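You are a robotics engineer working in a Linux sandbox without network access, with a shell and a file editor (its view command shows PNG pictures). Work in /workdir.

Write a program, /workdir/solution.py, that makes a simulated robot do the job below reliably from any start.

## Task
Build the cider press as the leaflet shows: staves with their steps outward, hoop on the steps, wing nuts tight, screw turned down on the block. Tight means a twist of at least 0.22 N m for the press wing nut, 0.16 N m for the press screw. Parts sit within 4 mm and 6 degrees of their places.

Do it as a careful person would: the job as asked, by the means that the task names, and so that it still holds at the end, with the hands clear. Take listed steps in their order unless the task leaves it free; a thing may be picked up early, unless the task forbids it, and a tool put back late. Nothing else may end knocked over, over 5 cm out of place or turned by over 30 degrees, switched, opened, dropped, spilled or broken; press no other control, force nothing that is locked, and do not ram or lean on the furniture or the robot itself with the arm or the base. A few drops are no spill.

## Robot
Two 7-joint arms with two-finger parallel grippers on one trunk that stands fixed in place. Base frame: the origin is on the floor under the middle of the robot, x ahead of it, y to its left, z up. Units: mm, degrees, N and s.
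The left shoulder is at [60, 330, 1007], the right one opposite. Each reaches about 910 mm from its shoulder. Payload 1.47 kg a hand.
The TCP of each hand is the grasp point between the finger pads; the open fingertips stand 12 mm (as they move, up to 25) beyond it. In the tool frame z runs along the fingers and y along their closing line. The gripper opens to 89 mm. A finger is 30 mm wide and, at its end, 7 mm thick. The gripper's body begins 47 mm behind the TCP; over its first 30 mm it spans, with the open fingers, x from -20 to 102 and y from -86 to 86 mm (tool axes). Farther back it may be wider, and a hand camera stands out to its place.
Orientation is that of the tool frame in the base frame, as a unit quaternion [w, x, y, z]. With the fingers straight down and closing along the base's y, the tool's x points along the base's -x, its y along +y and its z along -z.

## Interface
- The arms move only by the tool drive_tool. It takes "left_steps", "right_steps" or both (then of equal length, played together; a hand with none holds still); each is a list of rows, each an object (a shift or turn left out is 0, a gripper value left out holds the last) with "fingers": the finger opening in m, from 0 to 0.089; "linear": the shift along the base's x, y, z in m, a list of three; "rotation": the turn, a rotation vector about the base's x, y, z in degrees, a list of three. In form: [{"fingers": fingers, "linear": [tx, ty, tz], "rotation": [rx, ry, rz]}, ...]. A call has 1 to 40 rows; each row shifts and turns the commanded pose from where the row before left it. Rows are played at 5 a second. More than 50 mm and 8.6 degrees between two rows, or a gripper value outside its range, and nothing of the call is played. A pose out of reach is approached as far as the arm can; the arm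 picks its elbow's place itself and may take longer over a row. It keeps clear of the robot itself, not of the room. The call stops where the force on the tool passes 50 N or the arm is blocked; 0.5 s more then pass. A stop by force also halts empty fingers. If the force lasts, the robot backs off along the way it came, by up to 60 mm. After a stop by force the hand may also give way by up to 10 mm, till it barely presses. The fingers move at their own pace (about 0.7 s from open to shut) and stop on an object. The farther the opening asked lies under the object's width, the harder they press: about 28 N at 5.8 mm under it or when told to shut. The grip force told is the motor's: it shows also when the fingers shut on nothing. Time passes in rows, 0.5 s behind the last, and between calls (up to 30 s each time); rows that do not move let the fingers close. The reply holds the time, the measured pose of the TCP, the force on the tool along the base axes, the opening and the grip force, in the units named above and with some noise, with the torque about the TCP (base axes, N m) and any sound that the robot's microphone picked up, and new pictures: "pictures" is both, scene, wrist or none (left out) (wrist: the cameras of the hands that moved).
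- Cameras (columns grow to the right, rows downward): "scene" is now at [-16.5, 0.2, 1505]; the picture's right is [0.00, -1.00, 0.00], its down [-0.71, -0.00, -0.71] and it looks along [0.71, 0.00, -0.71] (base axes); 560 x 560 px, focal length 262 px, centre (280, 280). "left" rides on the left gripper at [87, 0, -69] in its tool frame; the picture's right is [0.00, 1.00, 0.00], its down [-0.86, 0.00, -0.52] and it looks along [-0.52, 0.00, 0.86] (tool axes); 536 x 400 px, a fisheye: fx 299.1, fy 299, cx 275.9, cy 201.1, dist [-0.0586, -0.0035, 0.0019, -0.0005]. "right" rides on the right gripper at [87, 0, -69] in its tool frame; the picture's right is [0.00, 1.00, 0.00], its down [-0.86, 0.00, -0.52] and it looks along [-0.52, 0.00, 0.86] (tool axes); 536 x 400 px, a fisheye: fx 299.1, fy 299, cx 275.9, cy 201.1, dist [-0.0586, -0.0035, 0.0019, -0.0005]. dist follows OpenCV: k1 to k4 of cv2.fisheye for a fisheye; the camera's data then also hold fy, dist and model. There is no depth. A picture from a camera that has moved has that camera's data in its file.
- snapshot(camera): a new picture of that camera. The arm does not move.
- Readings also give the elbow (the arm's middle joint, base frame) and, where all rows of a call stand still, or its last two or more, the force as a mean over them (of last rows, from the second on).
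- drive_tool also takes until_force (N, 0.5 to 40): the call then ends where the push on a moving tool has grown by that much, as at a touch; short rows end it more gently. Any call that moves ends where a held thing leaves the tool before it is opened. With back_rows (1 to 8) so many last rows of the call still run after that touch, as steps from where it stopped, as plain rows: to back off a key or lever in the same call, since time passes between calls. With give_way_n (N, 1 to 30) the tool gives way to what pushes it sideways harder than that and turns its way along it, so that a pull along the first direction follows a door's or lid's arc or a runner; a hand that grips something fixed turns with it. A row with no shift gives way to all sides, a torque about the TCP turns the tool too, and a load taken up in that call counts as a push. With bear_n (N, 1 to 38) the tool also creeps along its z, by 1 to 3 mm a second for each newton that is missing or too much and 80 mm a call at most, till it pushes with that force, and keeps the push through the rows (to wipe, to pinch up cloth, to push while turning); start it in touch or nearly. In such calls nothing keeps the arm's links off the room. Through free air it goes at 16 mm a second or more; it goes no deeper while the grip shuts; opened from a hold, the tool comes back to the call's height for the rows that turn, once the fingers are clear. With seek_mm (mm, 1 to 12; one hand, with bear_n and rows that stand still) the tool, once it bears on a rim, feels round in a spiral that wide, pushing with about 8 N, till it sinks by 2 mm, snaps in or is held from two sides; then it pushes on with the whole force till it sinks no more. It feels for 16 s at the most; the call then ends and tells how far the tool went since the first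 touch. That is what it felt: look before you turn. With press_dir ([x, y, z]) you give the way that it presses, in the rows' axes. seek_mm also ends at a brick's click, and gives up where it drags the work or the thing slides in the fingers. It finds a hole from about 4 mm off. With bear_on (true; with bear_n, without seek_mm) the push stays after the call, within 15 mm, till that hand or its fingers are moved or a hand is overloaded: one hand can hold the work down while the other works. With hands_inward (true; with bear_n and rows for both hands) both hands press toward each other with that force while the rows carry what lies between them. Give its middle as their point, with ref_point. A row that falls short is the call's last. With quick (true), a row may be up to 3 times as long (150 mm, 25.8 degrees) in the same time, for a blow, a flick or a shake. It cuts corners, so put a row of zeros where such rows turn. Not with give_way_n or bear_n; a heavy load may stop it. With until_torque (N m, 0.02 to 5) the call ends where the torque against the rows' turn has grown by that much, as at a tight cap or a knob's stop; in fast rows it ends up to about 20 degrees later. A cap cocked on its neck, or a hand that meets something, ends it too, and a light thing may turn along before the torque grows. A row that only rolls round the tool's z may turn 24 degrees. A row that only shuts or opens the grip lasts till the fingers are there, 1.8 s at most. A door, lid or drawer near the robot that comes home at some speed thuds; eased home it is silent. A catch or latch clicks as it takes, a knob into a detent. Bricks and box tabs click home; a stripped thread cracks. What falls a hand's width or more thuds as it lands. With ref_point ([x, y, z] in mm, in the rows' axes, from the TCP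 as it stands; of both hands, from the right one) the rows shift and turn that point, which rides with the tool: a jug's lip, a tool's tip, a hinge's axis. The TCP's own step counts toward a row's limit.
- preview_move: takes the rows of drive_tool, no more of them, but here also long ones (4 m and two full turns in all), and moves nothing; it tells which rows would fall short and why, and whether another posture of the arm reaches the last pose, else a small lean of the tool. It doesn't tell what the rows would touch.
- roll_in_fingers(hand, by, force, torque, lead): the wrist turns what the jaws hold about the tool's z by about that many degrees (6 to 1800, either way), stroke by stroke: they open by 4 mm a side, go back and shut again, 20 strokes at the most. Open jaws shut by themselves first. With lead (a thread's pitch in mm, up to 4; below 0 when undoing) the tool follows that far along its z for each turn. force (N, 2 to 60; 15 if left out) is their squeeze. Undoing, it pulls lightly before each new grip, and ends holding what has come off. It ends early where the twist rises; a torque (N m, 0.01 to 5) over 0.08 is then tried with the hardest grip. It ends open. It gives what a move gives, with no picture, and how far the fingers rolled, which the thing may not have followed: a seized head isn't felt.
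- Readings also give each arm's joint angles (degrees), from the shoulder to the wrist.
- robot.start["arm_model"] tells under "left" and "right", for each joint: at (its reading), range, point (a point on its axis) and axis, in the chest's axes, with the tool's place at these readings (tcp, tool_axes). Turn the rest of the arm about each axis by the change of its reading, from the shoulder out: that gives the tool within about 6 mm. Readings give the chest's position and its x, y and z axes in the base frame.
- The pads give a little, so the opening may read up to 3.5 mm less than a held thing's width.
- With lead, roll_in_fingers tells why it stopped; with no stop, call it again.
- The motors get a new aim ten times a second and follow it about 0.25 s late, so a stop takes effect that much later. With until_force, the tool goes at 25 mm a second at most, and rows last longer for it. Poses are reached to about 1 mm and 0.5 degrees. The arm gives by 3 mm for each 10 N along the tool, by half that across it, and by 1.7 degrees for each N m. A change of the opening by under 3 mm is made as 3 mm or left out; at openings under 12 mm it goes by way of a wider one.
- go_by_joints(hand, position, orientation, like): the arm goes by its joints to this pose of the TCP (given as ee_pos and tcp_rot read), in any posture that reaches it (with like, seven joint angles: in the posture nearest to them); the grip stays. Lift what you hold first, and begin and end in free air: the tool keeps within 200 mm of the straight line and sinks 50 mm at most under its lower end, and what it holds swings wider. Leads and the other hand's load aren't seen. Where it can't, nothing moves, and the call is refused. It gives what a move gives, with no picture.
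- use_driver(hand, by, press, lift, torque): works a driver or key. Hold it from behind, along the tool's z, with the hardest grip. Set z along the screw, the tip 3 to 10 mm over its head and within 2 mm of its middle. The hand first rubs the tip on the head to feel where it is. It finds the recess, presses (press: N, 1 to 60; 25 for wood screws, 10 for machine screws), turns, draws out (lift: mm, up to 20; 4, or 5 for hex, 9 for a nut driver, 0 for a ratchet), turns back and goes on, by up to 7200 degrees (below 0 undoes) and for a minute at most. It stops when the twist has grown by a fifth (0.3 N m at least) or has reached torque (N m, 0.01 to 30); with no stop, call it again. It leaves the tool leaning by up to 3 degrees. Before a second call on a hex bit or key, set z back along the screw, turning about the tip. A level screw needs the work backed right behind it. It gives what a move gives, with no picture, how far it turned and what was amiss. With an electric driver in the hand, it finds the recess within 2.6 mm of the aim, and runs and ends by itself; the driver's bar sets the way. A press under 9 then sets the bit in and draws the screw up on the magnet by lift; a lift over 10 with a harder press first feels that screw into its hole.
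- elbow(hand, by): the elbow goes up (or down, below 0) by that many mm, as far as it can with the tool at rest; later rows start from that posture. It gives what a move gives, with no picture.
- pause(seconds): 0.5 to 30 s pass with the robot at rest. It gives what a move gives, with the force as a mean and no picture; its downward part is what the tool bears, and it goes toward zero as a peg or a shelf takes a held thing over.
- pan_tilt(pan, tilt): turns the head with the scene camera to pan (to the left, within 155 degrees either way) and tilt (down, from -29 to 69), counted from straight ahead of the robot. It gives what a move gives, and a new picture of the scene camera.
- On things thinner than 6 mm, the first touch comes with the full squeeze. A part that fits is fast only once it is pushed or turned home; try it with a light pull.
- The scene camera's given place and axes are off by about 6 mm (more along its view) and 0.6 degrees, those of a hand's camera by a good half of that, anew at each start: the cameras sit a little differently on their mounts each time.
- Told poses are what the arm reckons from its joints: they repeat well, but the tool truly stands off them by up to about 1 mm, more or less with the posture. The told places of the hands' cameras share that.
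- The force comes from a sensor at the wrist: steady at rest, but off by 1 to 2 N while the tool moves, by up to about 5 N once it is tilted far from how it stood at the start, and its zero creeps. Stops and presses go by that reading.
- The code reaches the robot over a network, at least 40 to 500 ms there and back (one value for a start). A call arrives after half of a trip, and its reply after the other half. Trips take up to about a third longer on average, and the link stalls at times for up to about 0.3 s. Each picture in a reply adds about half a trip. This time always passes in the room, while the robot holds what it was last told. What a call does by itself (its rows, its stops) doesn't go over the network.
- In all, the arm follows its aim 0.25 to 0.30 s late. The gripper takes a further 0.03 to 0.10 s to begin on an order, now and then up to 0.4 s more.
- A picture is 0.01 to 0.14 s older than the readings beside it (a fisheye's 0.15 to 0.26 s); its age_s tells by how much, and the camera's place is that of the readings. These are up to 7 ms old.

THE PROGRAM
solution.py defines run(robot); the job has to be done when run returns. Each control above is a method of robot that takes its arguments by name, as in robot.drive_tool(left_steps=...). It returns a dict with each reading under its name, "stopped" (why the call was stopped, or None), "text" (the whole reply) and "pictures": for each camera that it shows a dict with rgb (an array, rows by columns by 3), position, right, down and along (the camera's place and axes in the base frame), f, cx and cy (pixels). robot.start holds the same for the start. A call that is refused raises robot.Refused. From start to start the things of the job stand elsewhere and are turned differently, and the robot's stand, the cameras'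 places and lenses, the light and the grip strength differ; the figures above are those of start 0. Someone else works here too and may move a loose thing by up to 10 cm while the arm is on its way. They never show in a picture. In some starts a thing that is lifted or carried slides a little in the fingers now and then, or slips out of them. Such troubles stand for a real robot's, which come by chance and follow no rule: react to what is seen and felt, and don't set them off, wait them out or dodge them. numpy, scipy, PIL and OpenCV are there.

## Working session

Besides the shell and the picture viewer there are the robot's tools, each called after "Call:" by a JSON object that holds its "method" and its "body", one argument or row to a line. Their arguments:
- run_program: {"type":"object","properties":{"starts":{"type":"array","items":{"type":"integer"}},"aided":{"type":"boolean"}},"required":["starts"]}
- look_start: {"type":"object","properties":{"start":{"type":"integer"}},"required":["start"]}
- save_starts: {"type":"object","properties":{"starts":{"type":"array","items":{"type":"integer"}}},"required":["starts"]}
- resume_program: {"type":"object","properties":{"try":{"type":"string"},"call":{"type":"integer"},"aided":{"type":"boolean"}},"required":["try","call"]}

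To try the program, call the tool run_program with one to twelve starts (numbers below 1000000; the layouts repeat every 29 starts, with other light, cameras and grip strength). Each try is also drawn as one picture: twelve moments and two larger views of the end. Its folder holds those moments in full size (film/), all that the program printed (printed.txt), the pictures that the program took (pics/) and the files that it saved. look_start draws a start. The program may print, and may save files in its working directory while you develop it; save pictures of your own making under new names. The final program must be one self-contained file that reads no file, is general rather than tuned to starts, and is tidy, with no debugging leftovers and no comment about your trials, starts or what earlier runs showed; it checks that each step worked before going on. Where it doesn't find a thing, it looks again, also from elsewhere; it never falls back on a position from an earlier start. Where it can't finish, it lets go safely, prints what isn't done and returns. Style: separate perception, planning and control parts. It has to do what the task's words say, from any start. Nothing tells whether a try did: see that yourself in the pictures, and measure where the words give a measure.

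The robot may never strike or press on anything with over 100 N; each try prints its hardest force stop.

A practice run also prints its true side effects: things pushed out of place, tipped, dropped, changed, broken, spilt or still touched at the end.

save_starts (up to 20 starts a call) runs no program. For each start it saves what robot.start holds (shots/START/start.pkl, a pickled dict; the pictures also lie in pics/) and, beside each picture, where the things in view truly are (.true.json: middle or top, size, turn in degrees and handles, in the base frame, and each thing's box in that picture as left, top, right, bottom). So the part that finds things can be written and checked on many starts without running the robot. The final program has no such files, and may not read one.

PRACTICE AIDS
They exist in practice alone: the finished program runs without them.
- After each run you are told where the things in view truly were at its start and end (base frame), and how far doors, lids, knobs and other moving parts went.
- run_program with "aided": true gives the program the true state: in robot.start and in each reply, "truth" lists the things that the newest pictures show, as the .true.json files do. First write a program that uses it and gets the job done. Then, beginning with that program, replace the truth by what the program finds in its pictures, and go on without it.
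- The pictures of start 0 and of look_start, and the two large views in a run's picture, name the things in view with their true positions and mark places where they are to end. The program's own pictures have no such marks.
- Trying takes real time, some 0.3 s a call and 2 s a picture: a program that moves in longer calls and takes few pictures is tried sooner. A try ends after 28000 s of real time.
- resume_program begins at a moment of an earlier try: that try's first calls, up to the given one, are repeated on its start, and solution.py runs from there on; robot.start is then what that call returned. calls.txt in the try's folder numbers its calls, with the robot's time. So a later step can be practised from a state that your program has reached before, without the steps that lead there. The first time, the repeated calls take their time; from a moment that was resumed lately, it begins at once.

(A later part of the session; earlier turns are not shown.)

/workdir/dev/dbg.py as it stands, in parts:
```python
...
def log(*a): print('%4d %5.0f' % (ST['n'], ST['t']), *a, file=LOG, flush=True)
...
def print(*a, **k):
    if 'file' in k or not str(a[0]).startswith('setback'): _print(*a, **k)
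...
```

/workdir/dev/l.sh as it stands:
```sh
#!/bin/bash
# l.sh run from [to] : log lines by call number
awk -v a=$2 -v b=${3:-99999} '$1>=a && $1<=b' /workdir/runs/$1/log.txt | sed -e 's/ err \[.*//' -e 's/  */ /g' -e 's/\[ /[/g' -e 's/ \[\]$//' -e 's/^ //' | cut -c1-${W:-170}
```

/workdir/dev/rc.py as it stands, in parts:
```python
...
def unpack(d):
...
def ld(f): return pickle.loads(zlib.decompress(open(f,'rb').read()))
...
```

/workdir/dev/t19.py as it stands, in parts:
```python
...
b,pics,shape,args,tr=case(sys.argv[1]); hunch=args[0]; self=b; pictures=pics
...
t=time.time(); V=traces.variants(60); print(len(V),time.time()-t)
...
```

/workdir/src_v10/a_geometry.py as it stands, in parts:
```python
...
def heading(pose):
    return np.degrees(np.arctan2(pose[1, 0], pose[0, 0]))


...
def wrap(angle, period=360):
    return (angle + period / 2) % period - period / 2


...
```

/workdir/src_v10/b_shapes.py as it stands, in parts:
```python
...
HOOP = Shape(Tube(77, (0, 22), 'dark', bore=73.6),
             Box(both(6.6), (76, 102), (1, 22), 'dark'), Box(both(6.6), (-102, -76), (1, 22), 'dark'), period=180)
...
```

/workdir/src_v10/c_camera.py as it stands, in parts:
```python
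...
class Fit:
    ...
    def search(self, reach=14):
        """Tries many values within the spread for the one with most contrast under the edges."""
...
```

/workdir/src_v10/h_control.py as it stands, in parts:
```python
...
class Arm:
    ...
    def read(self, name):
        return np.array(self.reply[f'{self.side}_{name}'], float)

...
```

View /workdir/runs/032_start35/film.png

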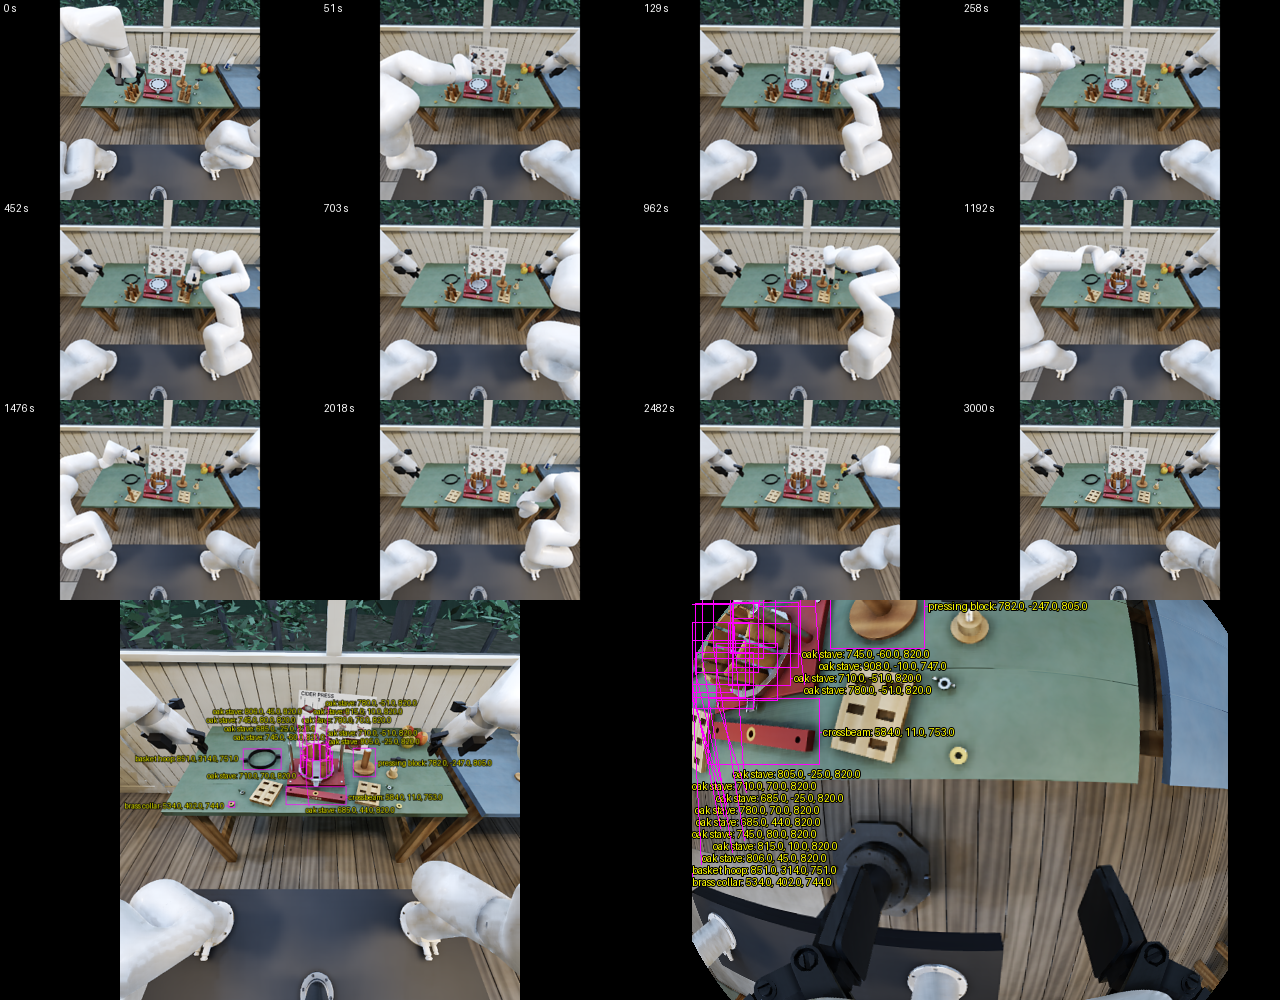

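```bash
cd /workdir && sed -n 50,62p runs/032_start35/calls.txt | cut -c1-150; ls runs/032_start35/pics | grep png | sed -n 14,26p; cat dev/pv.py | head -40; cat dev/mont.py
```

```text
50 136.6 s drive_tool
51 138.8 s drive_tool
52 140.1 s drive_tool
53 141.7 s drive_tool
54 143.0 s drive_tool
55 145.2 s drive_tool
56 155.6 s preview_move
57 164.8 s drive_tool
58 167.1 s drive_tool
59 168.6 s drive_tool
60 170.1 s drive_tool
61 171.4 s drive_tool
62 173.1 s drive_tool
047_right.png
051_right.png
063_right.png
069_right.png
071_right.png
079_right.png
081_right.png
1000_left.png
1003_left.png
1006_left.png
1009_left.png
1012_left.png
1015_left.png
# dev helpers on top of the src modules
import glob,pickle,json,sys,time
for f in sorted(glob.glob('/workdir/src/[a-z]_*.py')): exec(compile(open(f).read(),f,'exec'))
np.set_printoptions(suppress=True,precision=2,linewidth=170)
def toolpose(rd,h):
    q=rd[h+'_tcp_rot']; T=shift(*rd[h+'_ee_pos']); T[:3,:3]=Rotation.from_quat(list(q[1:])+[q[0]]).as_matrix(); return T
def loadpics(run,names):
    mounts={'left':Mount(),'right':Mount()}; out={}; acc={'left':[],'right':[]}
    for n in names:
        d=pickle.load(open(f'/workdir/runs/{run}/{n}.pkl','rb')); rd=d['read']
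        h=min(('left','right'),key=lambda h:np.linalg.norm(np.array(rd[h+'_ee_pos'])-d['pic']['position']))
        p=Picture(d['pic'],mounts[h],rd[h+'_grip_width']); p.h=h; p.truth=d.get('truth'); p.raw=d['pic']['rgb']; out[n]=p; acc[h].append(inverse(toolpose(rd,h))@p.told)
    for h in acc:
        if acc[h]:
            m=shift(*np.median([a[:3,3] for a in acc[h]],0)); m[:3,:3]=Rotation.from_matrix([a[:3,:3] for a in acc[h]]).mean().as_matrix(); mounts[h].told=m
    return out,mounts
def draw(items,scale=4,pad=12,maxs=520):
    "items: list of (outline, local pose) of one picture"
    pic=items[0][0].picture; px=np.vstack([o.project(l)[0] for o,l in items if len(o.points)] or [np.array([[268.,200]])])
    lo=np.maximum(px.min(0)-pad,0).astype(int); hi=np.minimum(px.max(0)+pad,pic.size).astype(int); scale=min(scale,maxs/(hi-lo).max())
    im=np.clip(pic.raw,0,255).astype(np.uint8)[lo[1]:hi[1],lo[0]:hi[0],::-1]; im=cv2.resize(im,None,fx=scale,fy=scale,interpolation=cv2.INTER_CUBIC)
    for o,l in items:
        if not len(o.points): continue
        good=(np.abs(o.misses(l))<.9)&(o.strength>.3)
        for p,g in zip(o.project(l)[0],good): cv2.circle(im,tuple(np.rint(((p-lo+.5)*scale-.5)*8).astype(int)),7,(255,255,0) if g else (255,0,255),-1,cv2.LINE_AA,3)
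    return im
def sheet(ims,cols,out='/workdir/v/a.png'):
    rows=[]
    for i in range(0,len(ims),cols):
        r=ims[i:i+cols]; h=max(m.shape[0] for m in r); rows.append(np.hstack([np.pad(m,((0,h-m.shape[0]+2),(0,2),(0,0))) for m in r]))
    w=max(r.shape[1] for r in rows); cv2.imwrite(out,np.vstack([np.pad(r,((0,0),(0,w-r.shape[1]),(0,0))) for r in rows]))
ZSD=30
def six(x): return shift(*x[:3])@spin(*x[3:6])
def bundle(pics,mounts,P0,verbose=False,fingers=False):
    outs=[];ps=[]
    for p in pics:
        o=Outline(p,PRESS,P0,p.hand()); L=inverse(p.pose)
        if len(o.points)<150: continue
        f=Fit([o],lambda x:[L@nudged(P0,x)],[4,4,3,.4,.4,.4]).search().settle()
        if verbose: print(f.x,f.support,f.count)
import sys
from PIL import Image
# mont.py out cols scale files...   (hand pictures are turned upright with flag r:)
out,cols,sc=sys.argv[1],int(sys.argv[2]),float(sys.argv[3])
ims=[]
for f in sys.argv[4:]:
    crop=None
    if '@' in f: f,c=f.split('@'); crop=tuple(map(int,c.split(',')))
    rot=f.startswith('r:'); f=f[2:] if rot else f
    m=Image.open(f).convert('RGB')
    if crop: m=m.crop(crop)
    if rot: m=m.rotate(180)
    ims.append(m.resize((int(m.width*sc),int(m.height*sc)),Image.BICUBIC))
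w=max(m.width for m in ims);h=max(m.height for m in ims)
W=Image.new('RGB',(w*cols,h*((len(ims)+cols-1)//cols)))
for i,m in enumerate(ims): W.paste(m,((i%cols)*w,(i//cols)*h))
W.save(out)
```

```bash
cd /workdir && P=runs/032_start35/pics; ls $P | grep png | sort -n | sed -n 16,24p | tr '\n' ' '; python3 dev/mont.py v/a.png 3 1.6 $P/063_right.png@140,100,410,400 $P/069_right.png@140,100,410,400 $P/071_right.png@140,100,410,400 $P/079_right.png@140,100,410,400 $P/081_right.png@140,100,410,400 $P/103_right.png@140,100,410,400
```

```text
063_right.png 069_right.png 071_right.png 079_right.png 081_right.png 107_right.png 113_right.png 116_right.png 119_right.png Traceback (most recent call last):
  File "/workdir/dev/mont.py", line 10, in <module>
    m=Image.open(f).convert('RGB')
      ~~~~~~~~~~^^^
    fp = builtins.open(filename, "rb")
FileNotFoundError: [Errno 2] No such file or directory: 'runs/032_start35/pics/103_right.png'
```

View /workdir/v/a.png

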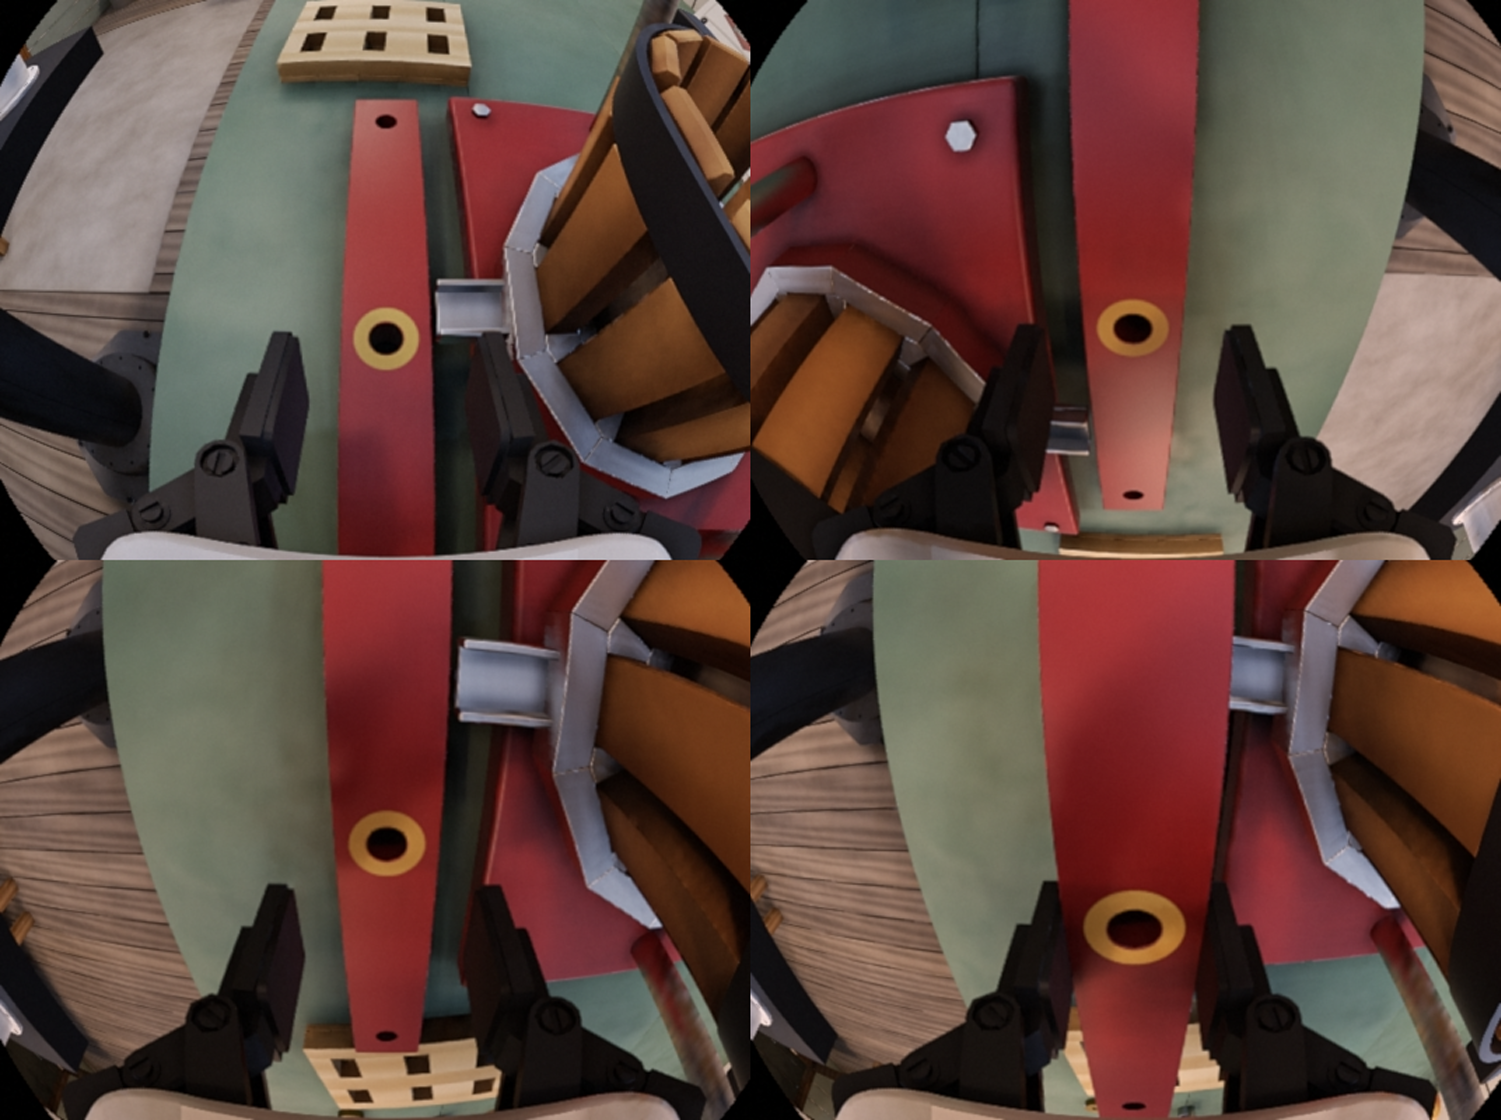

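```bash
cd /workdir && P=runs/032_start35/pics; C=@140,120,410,400; python3 dev/mont.py v/a.png 3 1.5 $P/063_right.png$C $P/069_right.png$C $P/071_right.png$C $P/079_right.png$C $P/081_right.png$C $P/107_right.png$C
```

```text
(no output)
```

View /workdir/v/a.png

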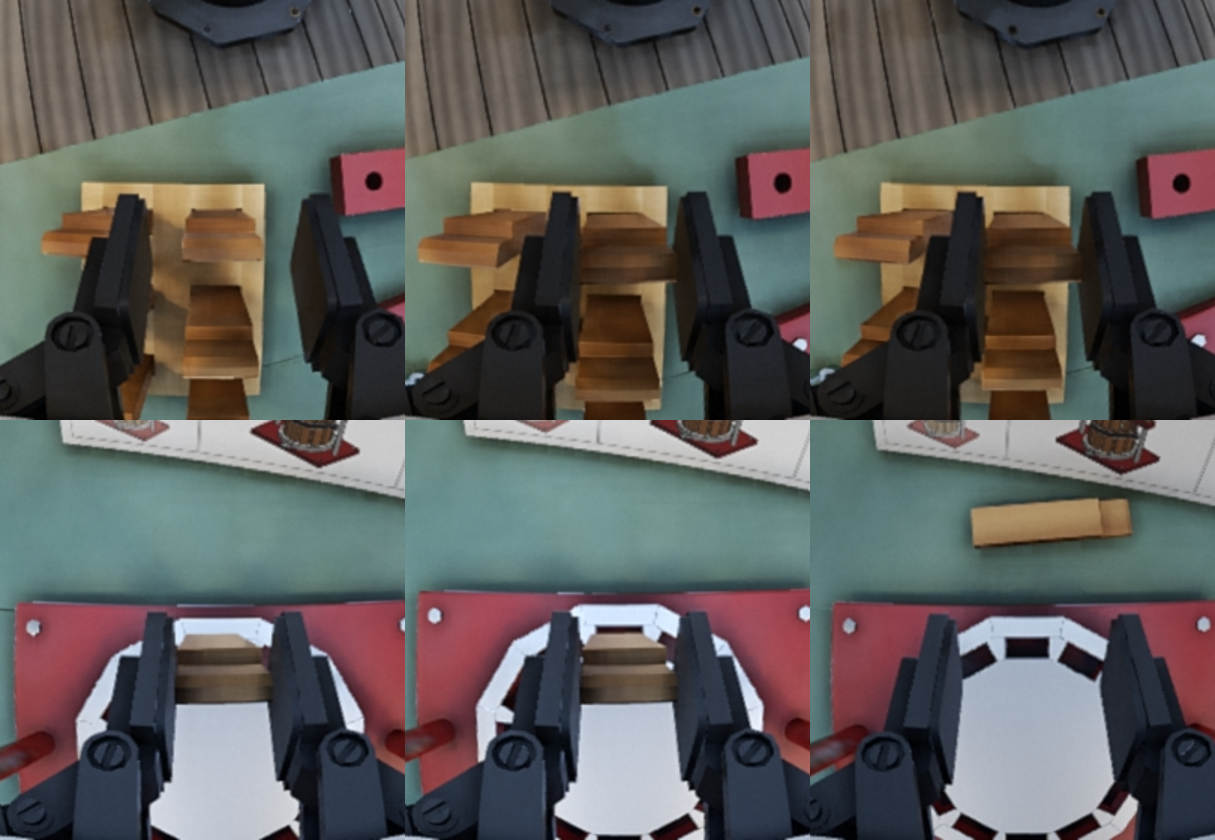

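```bash
cd /workdir && cat > dev/t37.py <<'EOF'
import glob,re,sys
import numpy as np
for f in sorted(glob.glob('/workdir/runs/029_*/log.txt')+glob.glob('/workdir/runs/03[012]_*/log.txt')):
    L=open(f).read().split('\n'); cur=None; sees=[]
    for l in L:
        l=re.sub(r'\s+',' ',l).replace('[ ','[')
        m=re.search(r'take (\w+( nut)?) (left|right).* e(\d+) .*w(\d+) drop(\d+)',l)
        if m: cur=dict(kind=m[1],n=l.split()[0],e=int(m[4]),w=m[5],drop=int(m[6]),alt=[],ent=[]); continue
        if not cur: continue
        m=re.search(r'see \w+ 1 d .* s([\d.]+) a([\d.]+) n(\d+)',l)
        if m: sees.append((float(m[1]),float(m[2]),int(m[3])))
        if 'check_load ->' in l:
            v=np.array([float(x) for x in re.search(r'held \[(.*?)\]',l)[1].split()])
            if len(sees)>=8:
                s=sees[-8:]; o=max(s[1:],key=lambda t:t[0])
                if o[0]>max(.68,s[0][0]+.12): cur['alt'].append((s[0],o,round(float(np.linalg.norm(v)),1)))
            sees=[]
        elif ' > ' in l or 'take ->' in l or 'carry' in l: sees=[]
        m=re.search(r'enter -> (\w+) h([-\d.]+)',l)
        if m: cur['ent'].append(m[1][0]+m[2])
        m=re.search(r'lower -> h([-\d.]+)',l)
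        if m: cur['h']=float(m[1])
        if 'set_down ->' in l or '!! set_down' in l:
            short=cur.get('h',0)-cur['drop']
            if cur['kind']=='stave' and (cur['alt'] or short>2.5): print(f.split('/')[3],cur['n'],'w',cur['w'],'e',cur['e'],'drop',cur['drop'],cur['alt'],cur['ent'],'h',cur.get('h'),'OK' if '->' in l else l[-30:])
            cur=None
EOF
python3 dev/t37.py
```

```text
029_start10 169 w 8 e 20 drop 0 [] ['T12.7'] h 13.9 OK
029_start17 43 w 28 e 20 drop 0 [((0.55, 0.98, 119), (0.77, 0.97, 128), 6.8)] ['T9.8'] h 5.8 OK
029_start19 43 w 28 e 20 drop 0 [((0.59, 0.97, 114), (0.8, 0.97, 109), 9.6)] ['T8.2'] h -1.4 OK
030_start19 43 w 28 e 20 drop 0 [((0.55, 0.97, 109), (0.82, 0.96, 83), 11.3)] ['T9.4'] h 8.6 OK
030_start6 43 w 28 e 20 drop 0 [((0.69, 0.96, 123), (0.86, 0.96, 120), 7.1)] ['T10.0'] h -1.9 OK
030_start9 43 w 28 e 20 drop 0 [] ['T16.2'] h 16.6 OK
031_start32 103 w 28 e 20 drop 14 [((0.73, 0.77, 107), (0.89, 0.67, 108), 1.8)] ['T13.8'] h 13.8 OK
031_start32 159 w 8 e 20 drop 0 [] ['T10.6'] h 3.5 OK
031_start33 399 w 8 e 20 drop 0 [] ['T9.1'] h 6.5 OK
031_start42 218 w 8 e 20 drop 0 [] ['F16.5', 'T16.1'] h 16.8 OK
031_start44 246 w 28 e 20 drop 14 [((0.55, 0.95, 116), (0.69, 0.96, 114), 3.8)] ['T12.3'] h 12.3 OK
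032_start35 43 w 28 e 20 drop 0 [((0.32, 0.97, 116), (0.73, 0.97, 87), 22.5)] ['T9.8'] h 9.9 is not where it was set down')
032_start35 362 w 28 e 20 drop 14 [((0.59, 1.0, 106), (0.77, 1.0, 107), 11.1), ((0.64, 0.69, 107), (0.77, 0.67, 108), 3.5)] ['T13.1'] h 13.1 OK
032_start48 280 w 28 e 0 drop 0 [((0.39, 0.52, 207), (0.79, 0.61, 191), 13.1)] [] h -0.8 OK
032_start48 554 w 8 e 20 drop 0 [] ['T10.5'] h 10.9 OK
032_start71 43 w 28 e 20 drop 0 [((0.62, 0.84, 129), (0.75, 0.82, 122), 5.6)] ['F18.4', 'T8.9'] h 0.3 OK
```

```bash
cd /workdir && for r in 41 47 34; do n=$(grep -m1 'TROUBLE.*fell short' runs/032_start$r/log.txt | awk '{print $1}'); echo "-- $r $n"; W=170 dev/l.sh 032_start$r $((n-14)) $((n+1)) | grep -v see; done
```

```text
-- 41 913
899 1726 > r [734. -100.7 996.2] F [13.7, 12.2, 0.9] M [-0.1, -0.12, 0.52] w 24.5
900 1728 > r [734.1 -100.7 996.2] F [11.9, 11.9, 1.2] M [-0.13, -0.24, 0.42] w 24.5
901 1728 > r [734.5 -100.3 996.4] F [16.6, 13.2, 0.8] M [-0.08, -0.14, 0.57] w 24.5
902 1729 > r [734.5 -100.3 996.4] F [14.9, 12.9, 0.9] M [-0.1, -0.09, 0.52] w 24.5
903 1730 > r [734.8 -100.2 996.5] F [17.3, 13.4, 0.7] M [-0.02, -0.17, 0.59] w 24.5
904 1731 > r [734.8 -100.1 996.5] F [18.3, 13.8, 0.7] M [-0.01, -0.09, 0.56] w 24.5
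905 1732 > r [735.3 -99.8 996.7] F [20.8, 15.0, -0.2] M [0.01, -0.18, 0.57] w 24.5
906 1733 > r [735.3 -99.8 996.7] F [19.2, 14.5, 0.0] M [0.01, -0.26, 0.53] w 24.5
907 1734 > r [735.9 -99.2 996.9] F [20.4, 15.1, 0.9] M [-0.01, -0.28, 0.6] w 24.5
908 1735 > r [735.9 -99.2 996.9] F [21.4, 15.1, 0.7] M [0.03, -0.18, 0.63] w 24.5
909 1737 > r [733.7 -100.9 996.1] F [11.7, 12.3, 0.9] M [-0.03, -0.08, 0.25] w 24.5
910 1739 > r [733.8 -100.9 996.2] F [0.3, 1.2, 0.9] M [-0.22, 0.08, -0.03] w 51.5
911 1740 > r [733.7 -100.9 996.1] F [0.6, 1.2, 0.6] M [-0.22, 0.11, -0.02] w 51.5
911 1740 tighten -> 0.302
913 1742 !! screw_home Trouble('the right arm fell short')
913 1742 !! TROUBLE Trouble('the right arm fell short')
913 1742 == review real 1901
914 1746 > r [724.5 -120.5 1080.1] F [0.5, 1.3, 1.1] M [-0.23, 0.13, -0.02] w 51.5
-- 47 1022
1008 1932 > r [733.3 -98.6 996.6] F [9.1, 9.6, -1.0] M [0.16, -0.02, 0.54] w 24.0
1009 1933 > r [733.3 -98.5 996.6] F [7.9, 9.7, -0.8] M [0.15, -0.12, 0.46] w 24.0
1010 1934 > r [733.6 -98.1 996.5] F [9.3, 10.4, -1.1] M [0.19, -0.06, 0.55] w 24.0
1011 1935 > r [733.6 -98.1 996.5] F [9.6, 10.4, -1.2] M [0.22, 0.03, 0.53] w 24.4
1012 1936 > r [734. -97.7 996.7] F [10.3, 11.0, -1.1] M [0.14, -0.06, 0.57] w 24.4
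1013 1937 > r [734. -97.7 996.7] F [9.0, 11.0, -0.8] M [0.15, -0.1, 0.49] w 24.4
1014 1938 > r [734.5 -97.3 996.9] F [13.9, 11.7, -1.3] M [0.23, -0.04, 0.58] w 24.4
1015 1938 > r [734.5 -97.3 996.9] F [13.0, 12.1, -1.3] M [0.23, 0.01, 0.55] w 24.4
1016 1939 > r [734.9 -96.9 997.1] F [13.9, 12.2, -1.1] M [0.21, -0.1, 0.62] w 24.4
1017 1940 > r [735. -96.9 997.1] F [14.6, 12.4, -1.1] M [0.24, -0.03, 0.59] w 24.4
1018 1942 > r [733.3 -98.6 996.6] F [8.9, 10.8, -1.1] M [0.17, -0.01, 0.23] w 24.0
1019 1943 > r [733.3 -98.6 996.7] F [0.6, -0.1, -1.2] M [0.02, 0.06, 0.01] w 52.4
1020 1944 > r [733.3 -98.5 996.6] F [0.7, -0.1, -1.2] M [0.02, 0.06, 0.01] w 52.4
1020 1944 tighten -> 0.385
1022 1947 !! screw_home Trouble('the right arm fell short')
1022 1947 !! TROUBLE Trouble('the right arm fell short')
1022 1947 == review real 2161
1023 1950 > r [726.9 -120.7 1080.6] F [0.5, -0.2, -1.4] M [0.05, 0.03, 0.01] w 52.4
-- 34 1281
1267 2574 > r [733.4 -99.9 997.3] F [11.7, 11.5, -0.1] M [0.18, -0.14, 0.57] w 24.4
1268 2576 > r [733.5 -99.8 997.3] F [12.9, 11.7, -0.3] M [0.21, -0.22, 0.54] w 24.4
1269 2576 > r [733.9 -99.4 997.5] F [15.1, 12.8, -0.3] M [0.24, -0.15, 0.63] w 24.4
1270 2578 > r [733.9 -99.4 997.5] F [15.9, 12.8, -0.3] M [0.26, -0.16, 0.62] w 24.4
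1271 2579 > r [734.5 -99.1 997.5] F [16.0, 13.0, -0.2] M [0.23, -0.2, 0.66] w 24.4
1272 2580 > r [734.5 -99.1 997.5] F [16.9, 13.1, -0.3] M [0.24, -0.32, 0.58] w 24.4
1273 2581 > r [734.9 -98.8 997.8] F [19.4, 14.4, -0.6] M [0.3, -0.27, 0.69] w 24.4
1274 2582 > r [734.9 -98.8 997.8] F [18.7, 14.1, -0.5] M [0.32, -0.23, 0.67] w 24.4
1275 2583 > r [735.4 -98.4 998. ] F [20.4, 14.6, -1.4] M [0.31, -0.34, 0.67] w 24.9
1276 2584 > r [735.4 -98.4 998. ] F [19.5, 14.5, -1.1] M [0.33, -0.29, 0.66] w 24.9
1277 2586 > r [733.1 -99.8 997.4] F [10.2, 11.8, 0.1] M [0.24, -0.17, 0.32] w 24.4
1278 2588 > r [733.1 -99.8 997.4] F [0.4, -0.2, -0.4] M [0.02, 0.04, 0.02] w 51.6
1279 2589 > r [733.1 -99.8 997.4] F [0.3, -0.2, -0.4] M [0.04, 0.03, 0.02] w 51.6
1279 2589 tighten -> 0.406
1281 2592 !! screw_home Trouble('the right arm fell short')
1281 2592 !! TROUBLE Trouble('the right arm fell short')
1281 2592 == review real 2662
1282 2595 > r [725.6 -122.6 1078.8] F [0.2, 0.0, -0.5] M [0.01, 0.01, 0.01] w 51.6
```

```bash
cd /workdir && grep -H 'idle' runs/032_start*/log.txt | sed -e 's/runs.032_start//' -e 's/.log.txt:/ /' -e 's/  */ /g' | awk '{printf "%s:%s:%s ", $1,$2,$7} END{print ""}'; grep -H 'tighten ->' runs/032_start*/log.txt | sed -e 's/runs.032_start//' -e 's/.log.txt:/ /' -e 's/  */ /g' | awk '{printf "%s:%s:%s ", $1,$2,$6} END{print ""}'; W=170 dev/l.sh 032_start41 860 899 | grep -v see | cut -c1-150 | tail -32
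```

```text
30:679:40 30:837:51 30:985:42 34:984:47 34:1209:59 34:1337:64 34:1362:68 34:1494:33 36:722:38 36:869:45 36:1021:17 41:689:43 41:842:59 41:969:62 41:1103:18 46:660:42 46:815:51 46:1018:32 47:800:44 47:944:57 47:1078:65 47:1212:31 48:925:41 48:1072:48 48:1221:34 58:671:46 58:812:46 58:966:-15 71:716:46 71:852:70 71:997:41 
30:706:0.499 30:856:0.807 30:991:0.693 34:1067:0.440 34:1279:0.406 34:1349:0.189 34:1367:0.509 34:1510:0.717 36:750:0.846 36:894:0.527 36:1040:0.830 41:720:0.707 41:911:0.302 41:976:0.577 41:1117:0.559 46:698:0.506 46:891:0.427 46:1034:0.584 47:819:0.540 47:1020:0.385 47:1085:0.536 47:1231:0.811 48:957:0.516 48:1094:0.530 48:1235:0.425 58:695:0.519 58:839:0.511 58:982:0.464 71:735:0.553 71:870:0.511 71:1005:0.827 
868 1696 > r [730.7 -107.6 994.4] F [-0.3, 1.9, 0.6] M [-0.2, 0.09, -0.02] w 21.2
869 1697 > r [730.7 -107.3 994.7] F [0.3, 2.4, 0.9] M [-0.19, 0.1, 0.0] w 21.6
870 1698 > r [730.7 -107.3 994.6] F [0.2, 2.7, 1.3] M [-0.22, 0.06, 0.0] w 21.6
871 1699 > r [730.5 -106.9 994.4] F [1.4, 3.9, 0.9] M [-0.18, 0.03, 0.03] w 22.0
872 1700 > r [730.5 -106.9 994.4] F [1.8, 3.6, 1.1] M [-0.15, 0.09, 0.04] w 22.0
873 1701 > r [730.8 -106.6 994.8] F [1.4, 4.6, 1.5] M [-0.24, 0.16, 0.22] w 22.0
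874 1702 > r [730.8 -106.6 994.8] F [2.0, 4.6, 0.9] M [-0.2, -0.03, 0.19] w 22.0
875 1703 > r [730.9 -106.3 994.9] F [2.9, 4.7, 0.8] M [-0.17, 0.08, 0.33] w 22.0
876 1704 > r [730.9 -106.3 994.8] F [4.3, 5.5, 0.6] M [-0.2, 0.13, 0.28] w 22.0
877 1705 > r [731.2 -105.7 995. ] F [3.6, 5.4, 0.7] M [-0.24, 0.06, 0.34] w 22.3
878 1706 > r [731.2 -105.7 995. ] F [4.6, 5.7, 0.7] M [-0.2, 0.0, 0.26] w 22.3
879 1707 > r [731.3 -105.2 995. ] F [2.7, 5.3, 1.8] M [-0.24, -0.01, 0.33] w 22.3
880 1708 > r [731.4 -105.2 995.1] F [4.2, 6.1, 1.4] M [-0.18, 0.12, 0.3] w 22.3
881 1709 > r [731.4 -104.8 995. ] F [2.1, 5.9, 1.6] M [-0.2, -0.08, 0.34] w 22.7
882 1710 > r [731.4 -104.8 995. ] F [2.2, 5.8, 1.8] M [-0.18, 0.04, 0.32] w 22.7
883 1711 > r [731.6 -104.4 995.1] F [3.5, 6.3, 1.4] M [-0.18, 0.03, 0.37] w 22.7
884 1712 > r [731.6 -104.4 995.1] F [3.4, 6.3, 1.5] M [-0.15, 0.14, 0.35] w 22.7
885 1713 > r [731.7 -104.2 995.3] F [3.8, 7.1, 1.6] M [-0.17, 0.05, 0.41] w 23.0
886 1714 > r [731.7 -104.1 995.3] F [4.1, 7.4, 1.5] M [-0.19, 0.17, 0.36] w 23.0
887 1715 > r [732. -103.7 995.4] F [4.0, 6.7, 1.6] M [-0.14, 0.02, 0.41] w 23.8
888 1716 > r [732. -103.4 995.3] F [3.1, 6.6, 2.0] M [-0.15, 0.11, 0.37] w 23.8
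889 1717 > r [732.2 -103.1 995.4] F [8.2, 8.2, 0.7] M [-0.12, -0.04, 0.46] w 23.8
890 1718 > r [732.2 -103. 995.4] F [7.1, 8.0, 0.8] M [-0.13, -0.14, 0.33] w 23.8
891 1719 > r [732.7 -102.6 995.5] F [8.4, 8.7, 0.9] M [-0.14, -0.03, 0.47] w 24.1
892 1720 > r [732.7 -102.6 995.5] F [6.9, 8.2, 1.3] M [-0.14, -0.1, 0.38] w 24.1
893 1721 > r [733. -102.2 995.7] F [9.3, 10.1, 0.6] M [-0.14, -0.1, 0.5] w 24.1
894 1722 > r [733. -102.2 995.7] F [8.2, 9.8, 0.9] M [-0.11, -0.03, 0.46] w 24.1
895 1723 > r [733.2 -101.7 995.8] F [10.5, 10.9, 0.6] M [-0.14, -0.05, 0.5] w 24.1
896 1724 > r [733.2 -101.7 995.8] F [10.2, 10.6, 0.9] M [-0.07, -0.19, 0.42] w 24.5
897 1724 > r [733.5 -101.3 996. ] F [12.0, 11.4, 0.9] M [-0.1, -0.1, 0.53] w 24.5
898 1726 > r [733.5 -101.2 996. ] F [13.0, 11.6, 1.0] M [-0.08, 0.04, 0.51] w 24.5
899 1726 > r [734. -100.7 996.2] F [13.7, 12.2, 0.9] M [-0.1, -0.12, 0.52] w 24.5
```

```bash
cd /workdir && awk '/== step 14/{p=1} /== step 15/{p=0} p' runs/032_start34/log.txt | grep -vE 'see (STAVE|RACK|BLOCK|HOOP|COLLAR|NUT|SCREW|STAND|LEAFLET)' | sed -e 's/  */ /g' -e 's/\[ /[/g' | cut -c1-165 | head -90
```

```text
 590 1283 == step 14 BEAM real 1579
 594 1294 can_make -> True
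 594 1294 take crossbeam left [561.3 21.4 752.9] lean0 to [744.4 9.8 929.9] e52 h-93>-90 tilt54>54 w36 drop11 st459/639 real 1587
 598 1302 see BEAM 1 d [-0.9 0.1 -0.3 0. 0. -0. ] s1.00 a0.64 n534
 600 1306 > l [560.1 20.6 767.4] F [-0.5, 0.1, 0.6] M [0.06, -0.05, 0.04] w 42.9 []
 601 1308 > l [560. 20.8 766.1] F [-0.7, -0.1, 0.9] M [0.08, -0.07, 0.07] w 42.9 ['stopped in r: the force on the tool changed by as much as w']
 604 1312 > l [559.6 20.9 786.9] F [-0.7, 0.1, -3.9] M [0.02, -0.06, 0.06] w 36.0 []
 607 1316 see BEAM 1 d [-0.4 -0.1 -0.1 -0.2 0.1 0.1] s0.82 a0.56 n679
 607 1316 check_load -> held [-0.2 0.1 0.4]
 607 1316 take -> w 36.0 q [-14. 41. 37. 111. 56. 36. -127.]
 608 1316 carry [565. 14. 793.] [588. -16. 880.] [621. -59. 1004.] [666. -46. 1025.] [712. -13. 1010.] [740. 7. 1001.] [744. 10. 1000.]
 612 1334 see BEAM 1 d [-0.3 -0.1 -0.2 -0.2 0. 0.1] s0.74 a0.62 n680
 612 1334 see BEAM 1 d [-0.3 -0.1 -0.2 -0.2 0. 0.1] s0.75 a0.62 n677
 612 1334 see BEAM 1 d [6.2 -0.1 -4.9 -0.2 0. 0.1] s0.74 a0.61 n675
 612 1334 see BEAM 1 d [1.5 0.3 0.7 -0.2 7. -0.1] s0.41 a0.61 n597
 612 1334 see BEAM 1 d [5.2 -0.2 -4.5 0.8 2.2 -0.4] s0.34 a0.62 n586
 612 1334 see BEAM 1 d [-1.8 0.1 -2.4 0.1 -0.7 -0.2] s0.16 a0.60 n565
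 612 1334 see BEAM 1 d [-0.3 -0.1 -0.2 -0.2 0. 0.1] s0.75 a0.61 n677
 612 1334 see BEAM 1 d [7.8 -0.1 -6.1 -0.2 0. 0.1] s0.75 a0.62 n673
 612 1334 check_load -> held [-0.4 0.1 0.4]
 612 1334 see PRESS 1 d [-1.5 0. 0.2 -0. 0. -0. ] s0.96 a0.73 n89
 616 1342 > l [742.5 9.4 1006.8] F [-1.0, 0.4, -4.0] M [-0.02, -0.09, 0.11] w 36.0 ['stopped in r): the force on the tool changed by as much as ']
 618 1345 > l [743.4 10.2 1009.6] F [-0.6, -2.2, -4.4] M [0.01, -0.1, 0.15] w 36.0 ['stopped in r: the force on the tool changed by as much as w']
 620 1349 > l [742.7 8.1 1002.1] F [-1.4, 0.3, -2.4] M [0.17, -0.09, 0.17] w 36.0 ['stopped in r: the force on the tool changed by as much as w']
 620 1349 enter -> True h44.1
 621 1350 > l [742.9 8.4 1001.3] F [-0.2, 0.1, -1.0] M [0.37, -0.06, 0.02] w 36.0 ['stopped in r: the force on the tool changed by as much as w']
 624 1354 > l [742.4 8.3 1001.6] F [-0.9, 0.3, -0.9] M [0.37, -0.02, 0.13] w 36.0 ['stopped in r: the force on the tool changed by as much as w']
 627 1358 > l [742.2 8.5 1001.7] F [-1.0, 0.5, -1.2] M [0.32, -0.03, 0.14] w 36.0 ['stopped in r: the force on the tool changed by as much as w']
 630 1361 > l [742. 8.4 1001.5] F [-0.9, 0.3, -1.6] M [0.28, -0.13, 0.06] w 36.0 ['stopped in r: the force on the tool changed by as much as w']
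 633 1365 > l [742.5 8.3 1001. ] F [-1.5, 0.2, -1.5] M [0.31, -0.08, 0.15] w 36.0 ['stopped in r: the force on the tool changed by as much as w']
 635 1367 lower -> h43.9
 637 1371 > l [742.3 8.6 1046.9] F [-0.5, 0.0, 0.4] M [0.04, -0.05, 0.05] w 42.9 []
 638 1372 see BEAM 1 d [0.9 -1.8 1.4 0.3 -0.1 0.7] s0.31 a0.61 n415
 638 1372 see BEAM 1 d [0.8 0.1 7.1 2. -0.6 0.7] s0.31 a0.66 n425
 638 1372 see BEAM 1 d [-2.3 0.1 -4.2 3.5 -0.7 0.8] s0.79 a0.54 n523
 638 1372 set_down -> [-2.7 -0.6 39.7 3.9 -0.7 1.1]
 638 1372 !! TROUBLE Trouble('the crossbeam does not sit in its place')
 638 1372 == review real 1665
 639 1374 > l [742.5 8.3 1069.3] F [-0.5, 0.2, -0.1] M [-0.03, -0.05, 0.04] w 42.9 []
 674 1427 see BEAM 10 d [0.7 0.9 0.5 1.3 -2.6 -0.2] s0.84 a0.60 n4065 at [741.6 8.9 983.1] lean6
 674 1427 lose BEAM [741.5 8.4 982.6]
 692 1462 pin_down BEAM (array([741.7, 8.6, 983.6]), 'lean7 s0.86 q0.59') 41s
 692 1462 restore BEAM [741.7 8.6 983.6] lean7
 692 1462 reviewed; lost []
 692 1462 == step 14 BEAM real 1768
 693 1462 can_make -> True
 693 1462 take crossbeam left [741.7 8.6 983.6] lean7 to [744.4 9.8 929.9] e52 h-91>-90 tilt51>56 w36 drop16 st619/636 real 1780
 697 1497 see BEAM 1 d [-0.6 0.1 -0.4 0.1 -0. -0.1] s0.95 a0.62 n532
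 699 1501 > l [739.9 6.6 997.5] F [-0.8, 0.2, 0.4] M [0.01, -0.08, 0.08] w 43.2 []
 701 1504 > l [740.1 6.6 998. ] F [-0.1, 1.2, -6.1] M [0.01, -0.07, 0.13] w 36.0 ['stopped in r: the force on the tool changed by as much as w']
 701 1504 !! take Trouble('the crossbeam is stuck')
 701 1504 !! TROUBLE Trouble('the crossbeam is stuck')
 701 1504 == review real 1787
 701 1504 put_away
 702 1506 > l [740.4 5.8 1002.7] F [-0.4, 3.0, -6.1] M [0.03, 0.0, 0.15] w 36.0 ['stopped in r: the force on the tool changed by as much as w']
 702 1506 !! put_away Trouble('the crossbeam is stuck')
 702 1506 !! TROUBLE Trouble('the crossbeam is stuck')
 702 1506 == review real 1788
 702 1506 put_away
 703 1507 > l [739.6 6. 1007.3] F [-0.4, 1.2, -5.7] M [0.09, -0.03, 0.03] w 36.0 ['stopped in r: the force on the tool changed by as much as w']
 703 1507 !! put_away Trouble('the crossbeam is stuck')
 703 1507 !! TROUBLE Trouble('the crossbeam is stuck')
 703 1507 == review real 1789
 703 1507 put_away
 704 1509 > l [739.6 6.5 1031.4] F [-0.6, 0.2, -4.1] M [-0.03, -0.04, 0.06] w 36.0 []
 707 1513 see BEAM 1 d [-7.7 0.1 5.3 0.2 0.6 -0.2] s0.79 a0.61 n603
 707 1513 see BEAM 1 d [-7.7 0. 5.4 0.3 0.6 -0.1] s0.79 a0.60 n585
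 707 1513 see BEAM 1 d [-1.6 -0.5 0.4 0.3 0.7 -0. ] s0.79 a0.61 n588
 707 1513 see BEAM 1 d [4.5 -1.1 -4.6 0.5 0.7 0.1] s0.79 a0.61 n591
 707 1513 see BEAM 1 d [2.4 -0.1 -3.6 -0.2 -0. -0.3] s0.42 a0.63 n565
 707 1513 see BEAM 1 d [8.6 -0.8 -8.9 0. -0.1 -0. ] s0.42 a0.63 n567
 707 1513 see BEAM 1 d [-7.7 -0. 5.4 0.4 0.6 0.1] s0.80 a0.60 n586
 707 1513 see BEAM 1 d [-0.2 -0.8 -0.7 0.7 0.7 0.4] s0.82 a0.61 n593
 707 1513 check_load -> held [7.6 -0.1 -4. ]
 708 1515 > l [739.9 6.2 1047.9] F [-0.6, 0.4, -4.2] M [-0.07, -0.05, 0.05] w 36.0 []
 709 1515 can_make -> True
 710 1515 can_make -> True
 711 1515 carry [737. 17. 1015.] [675. 99. 1027.] [605. 206. 1023.] [658. 338. 907.] [718. 463. 800.] [745. 520. 758.]
 716 1545 see BEAM 1 d [-8.1 -0.1 5.6 0.2 0.8 -0.1] s0.79 a0.59 n605
 716 1545 see BEAM 1 d [-8.2 -0.1 5.6 0.3 0.8 0.1] s0.78 a0.63 n600
 716 1545 see BEAM 1 d [-1.4 -0.2 0.9 0.3 0.7 0. ] s0.82 a0.64 n595
 716 1545 see BEAM 1 d [5.4 -0.2 -3.8 0.3 0.6 0. ] s0.88 a0.63 n578
 716 1545 see BEAM 1 d [11.7 -0.3 -8. 0.3 0.8 0.1] s0.80 a0.64 n599
 716 1545 see BEAM 1 d [1.5 0. -3.1 -1.4 -1.3 0.6] s0.32 a0.71 n561
 716 1545 see BEAM 1 d [-8.2 -0.2 5.6 0.4 0.8 0.2] s0.79 a0.64 n601
 716 1545 see BEAM 1 d [0.3 -0.2 -0.3 0.4 0.7 0.2] s0.85 a0.61 n590
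 716 1545 check_load -> held [8.1 0.1 -4.2]
 720 1552 > l [745.1 521.1 776.5] F [0.1, 0.0, -3.9] M [0.14, 0.02, -0.06] w 36.0 ['stopped in r: the force on the tool changed by as much as w']
 720 1552 lower -> h-0.5
 722 1556 > l [744.7 521.1 821.4] F [-0.3, 0.2, -0.9] M [0.07, 0.0, -0.07] w 42.9 []
```

```bash
cd /workdir && grep 'HOOP' runs/032_start36/log.txt | head -7 | sed -e 's/  */ /g'; cat > dev/t38.py <<'EOF'
exec(open('/workdir/dev/rc.py').read())
import re
for run in sorted(glob.glob('/workdir/runs/03[12]_*')):
    f=sorted(glob.glob(run+'/state*.pkl'))[0]; b=unpack(ld(f)['bench'])
    print(run[-11:],'%.1f'%wrap(heading([t for t in b.things if t.shape is HOOP][0].pose),180),end='; ')
EOF
python3 dev/t38.py; sed -n 80,125p src/e_search.py; cat runs/032_start36/pics/$(ls runs/032_start36/pics | grep json | sort -n | sed -n 10p)
```

```text
 42 89 see HOOP 12 d [ 3.2 -1.6 -0. -0. 0. 5. ] s0.57 a0.65 n2735 at [797.3 317.8 751.5] lean0
 42 89 see HOOP 12 d [-1.1 -1.6 -0. -0. 0. -0.7] s0.54 a0.59 n2779 at [797.3 317.8 751.5] lean0
 42 89 see HOOP 12 d [-1.2 -1.6 -0. -0. 0. -3.7] s0.55 a0.54 n2811 at [797.3 317.8 751.5] lean0
 42 89 see HOOP 12 d [-1.2 -1.6 -0. -0. 0. 0.8] s0.54 a0.53 n2800 at [797.3 317.8 751.5] lean0
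 42 89 restore HOOP [797.3 317.8 751.5] lean0
 463 1033 see HOOP 12 d [ 0. 0. -1.2 -0. 0.1 0.2] s0.61 a0.65 n2723 at [797.4 317.8 750.3] lean0
 463 1033 == step 12 HOOP real 1178
031_start31 -2.8; 031_start32 -0.5; 031_start33 0.4; 031_start38 24.2; 031_start39 0.6; 031_start40 -0.2; 031_start42 5.4; 031_start43 -26.5; 031_start44 11.5; 031_start45 -23.9; 032_start30 -2.3; 032_start34 19.8; 032_start35 11.3; 032_start36 5.0; 032_start41 5.7; 032_start46 -5.6; 032_start47 2.7; 032_start48 0.9; 032_start58 -0.9; 032_start71 5.3;     return np.float32(total / weights)


def proposals(pictures, shape, rest, area, blockers, count):
    """The likeliest poses for a shape that lies as in `rest`, but anywhere in the area and turned any way."""
    cell = np.clip(shape.size / 25, 1.5, 5)
    marks = probes(shape, shift(z=-rest[2, 3]) @ rest, cell)
    half = int(max(np.linalg.norm(rows[:, :2], axis=1).max() for rows in marks.values()) / cell) + 2
    xs, ys = (np.arange(low - half * cell, high + half * cell, cell) for low, high in area)
    grid = np.stack(np.meshgrid(xs, ys, [rest[2, 3]], indexing='ij'), -1)[:, :, 0]
    masks = [picture.free(blockers) for picture in pictures]
    layers = [(overhead(pictures, masks, grid + z * UP, stuff), rows[rows[:, 2] == z])
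              for stuff, rows in marks.items() for z in np.unique(rows[:, 2])
              if np.abs(rows[rows[:, 2] == z, 3]).sum() > 0.03]
    turns = np.arange(0, shape.period, 7.5)
    scores = np.zeros((len(turns), len(xs) - 2 * half, len(ys) - 2 * half), np.float32)
    for score, turn in zip(scores, turns):
        for image, rows in layers:
            kernel = np.zeros((2 * half + 1, 2 * half + 1), np.float32)
            at = np.rint(carry(spin(z=turn), rows[:, :3]) / cell).astype(int) + half
            np.add.at(kernel, (at[:, 0], at[:, 1]), rows[:, 3])
            score += cv2.matchTemplate(image, kernel, cv2.TM_CCORR)
    found = []
    for _ in range(count):
        k, i, j = np.unravel_index(scores.argmax(), scores.shape)
        found.append((scores[k, i, j], shift(xs[i + half], ys[j + half]) @ spin(z=turns[k]) @ rest))
        alike = np.abs(wrap(turns - turns[k], shape.period)) < 25
        scores[alike, max(i - 4, 0):i + 5, max(j - 4, 0):j + 5] = -1
    return found


class Chart:
    """What the known things and the table should show in a picture, at every second pixel."""
    PACE = 2
    BINS = np.array([[-0.4, 1.3, 56], [-1.1, 0.6, 44], [-1.8, 1.2, 30]])     # from, to and count for each tint

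    def __init__(self, picture, things, height):
        self.picture = picture
        grid = np.stack(np.meshgrid(*[np.arange(0.0, n, self.PACE) for n in picture.size]), -1)
        rays = picture.rays(grid).reshape(-1, 3) @ picture.pose[:3, :3].T
        eye = picture.pose[:3, 3]
        depths = [(height - eye[2]) / np.minimum(rays[:, 2], -1e-3)]
        depths += [shape.hit(carry(inverse(pose), eye), rays @ pose[:3, :3])[0] for shape, pose in things]
        self.depth = np.float32(np.min(depths, axis=0).reshape(grid.shape[:2]))
        self.free = picture.free()[::self.PACE, ::self.PACE]
        nearest, shapes = np.argmin(depths, axis=0), [None] + [shape for shape, _ in things]
{"position": [579.4, -41.1, 1093.3], "right": [0.259, -0.9658, -0.001], "down": [-0.8468, -0.2265, -0.4813], "along": [0.4646, 0.1255, -0.8766], "f": 299.1, "cx": 275.9, "cy": 201.1, "fy": 299.0, "dist": [-0.0586, -0.0035, 0.0019, -0.0005], "model": "fisheye", "age_s": 0.168}
```

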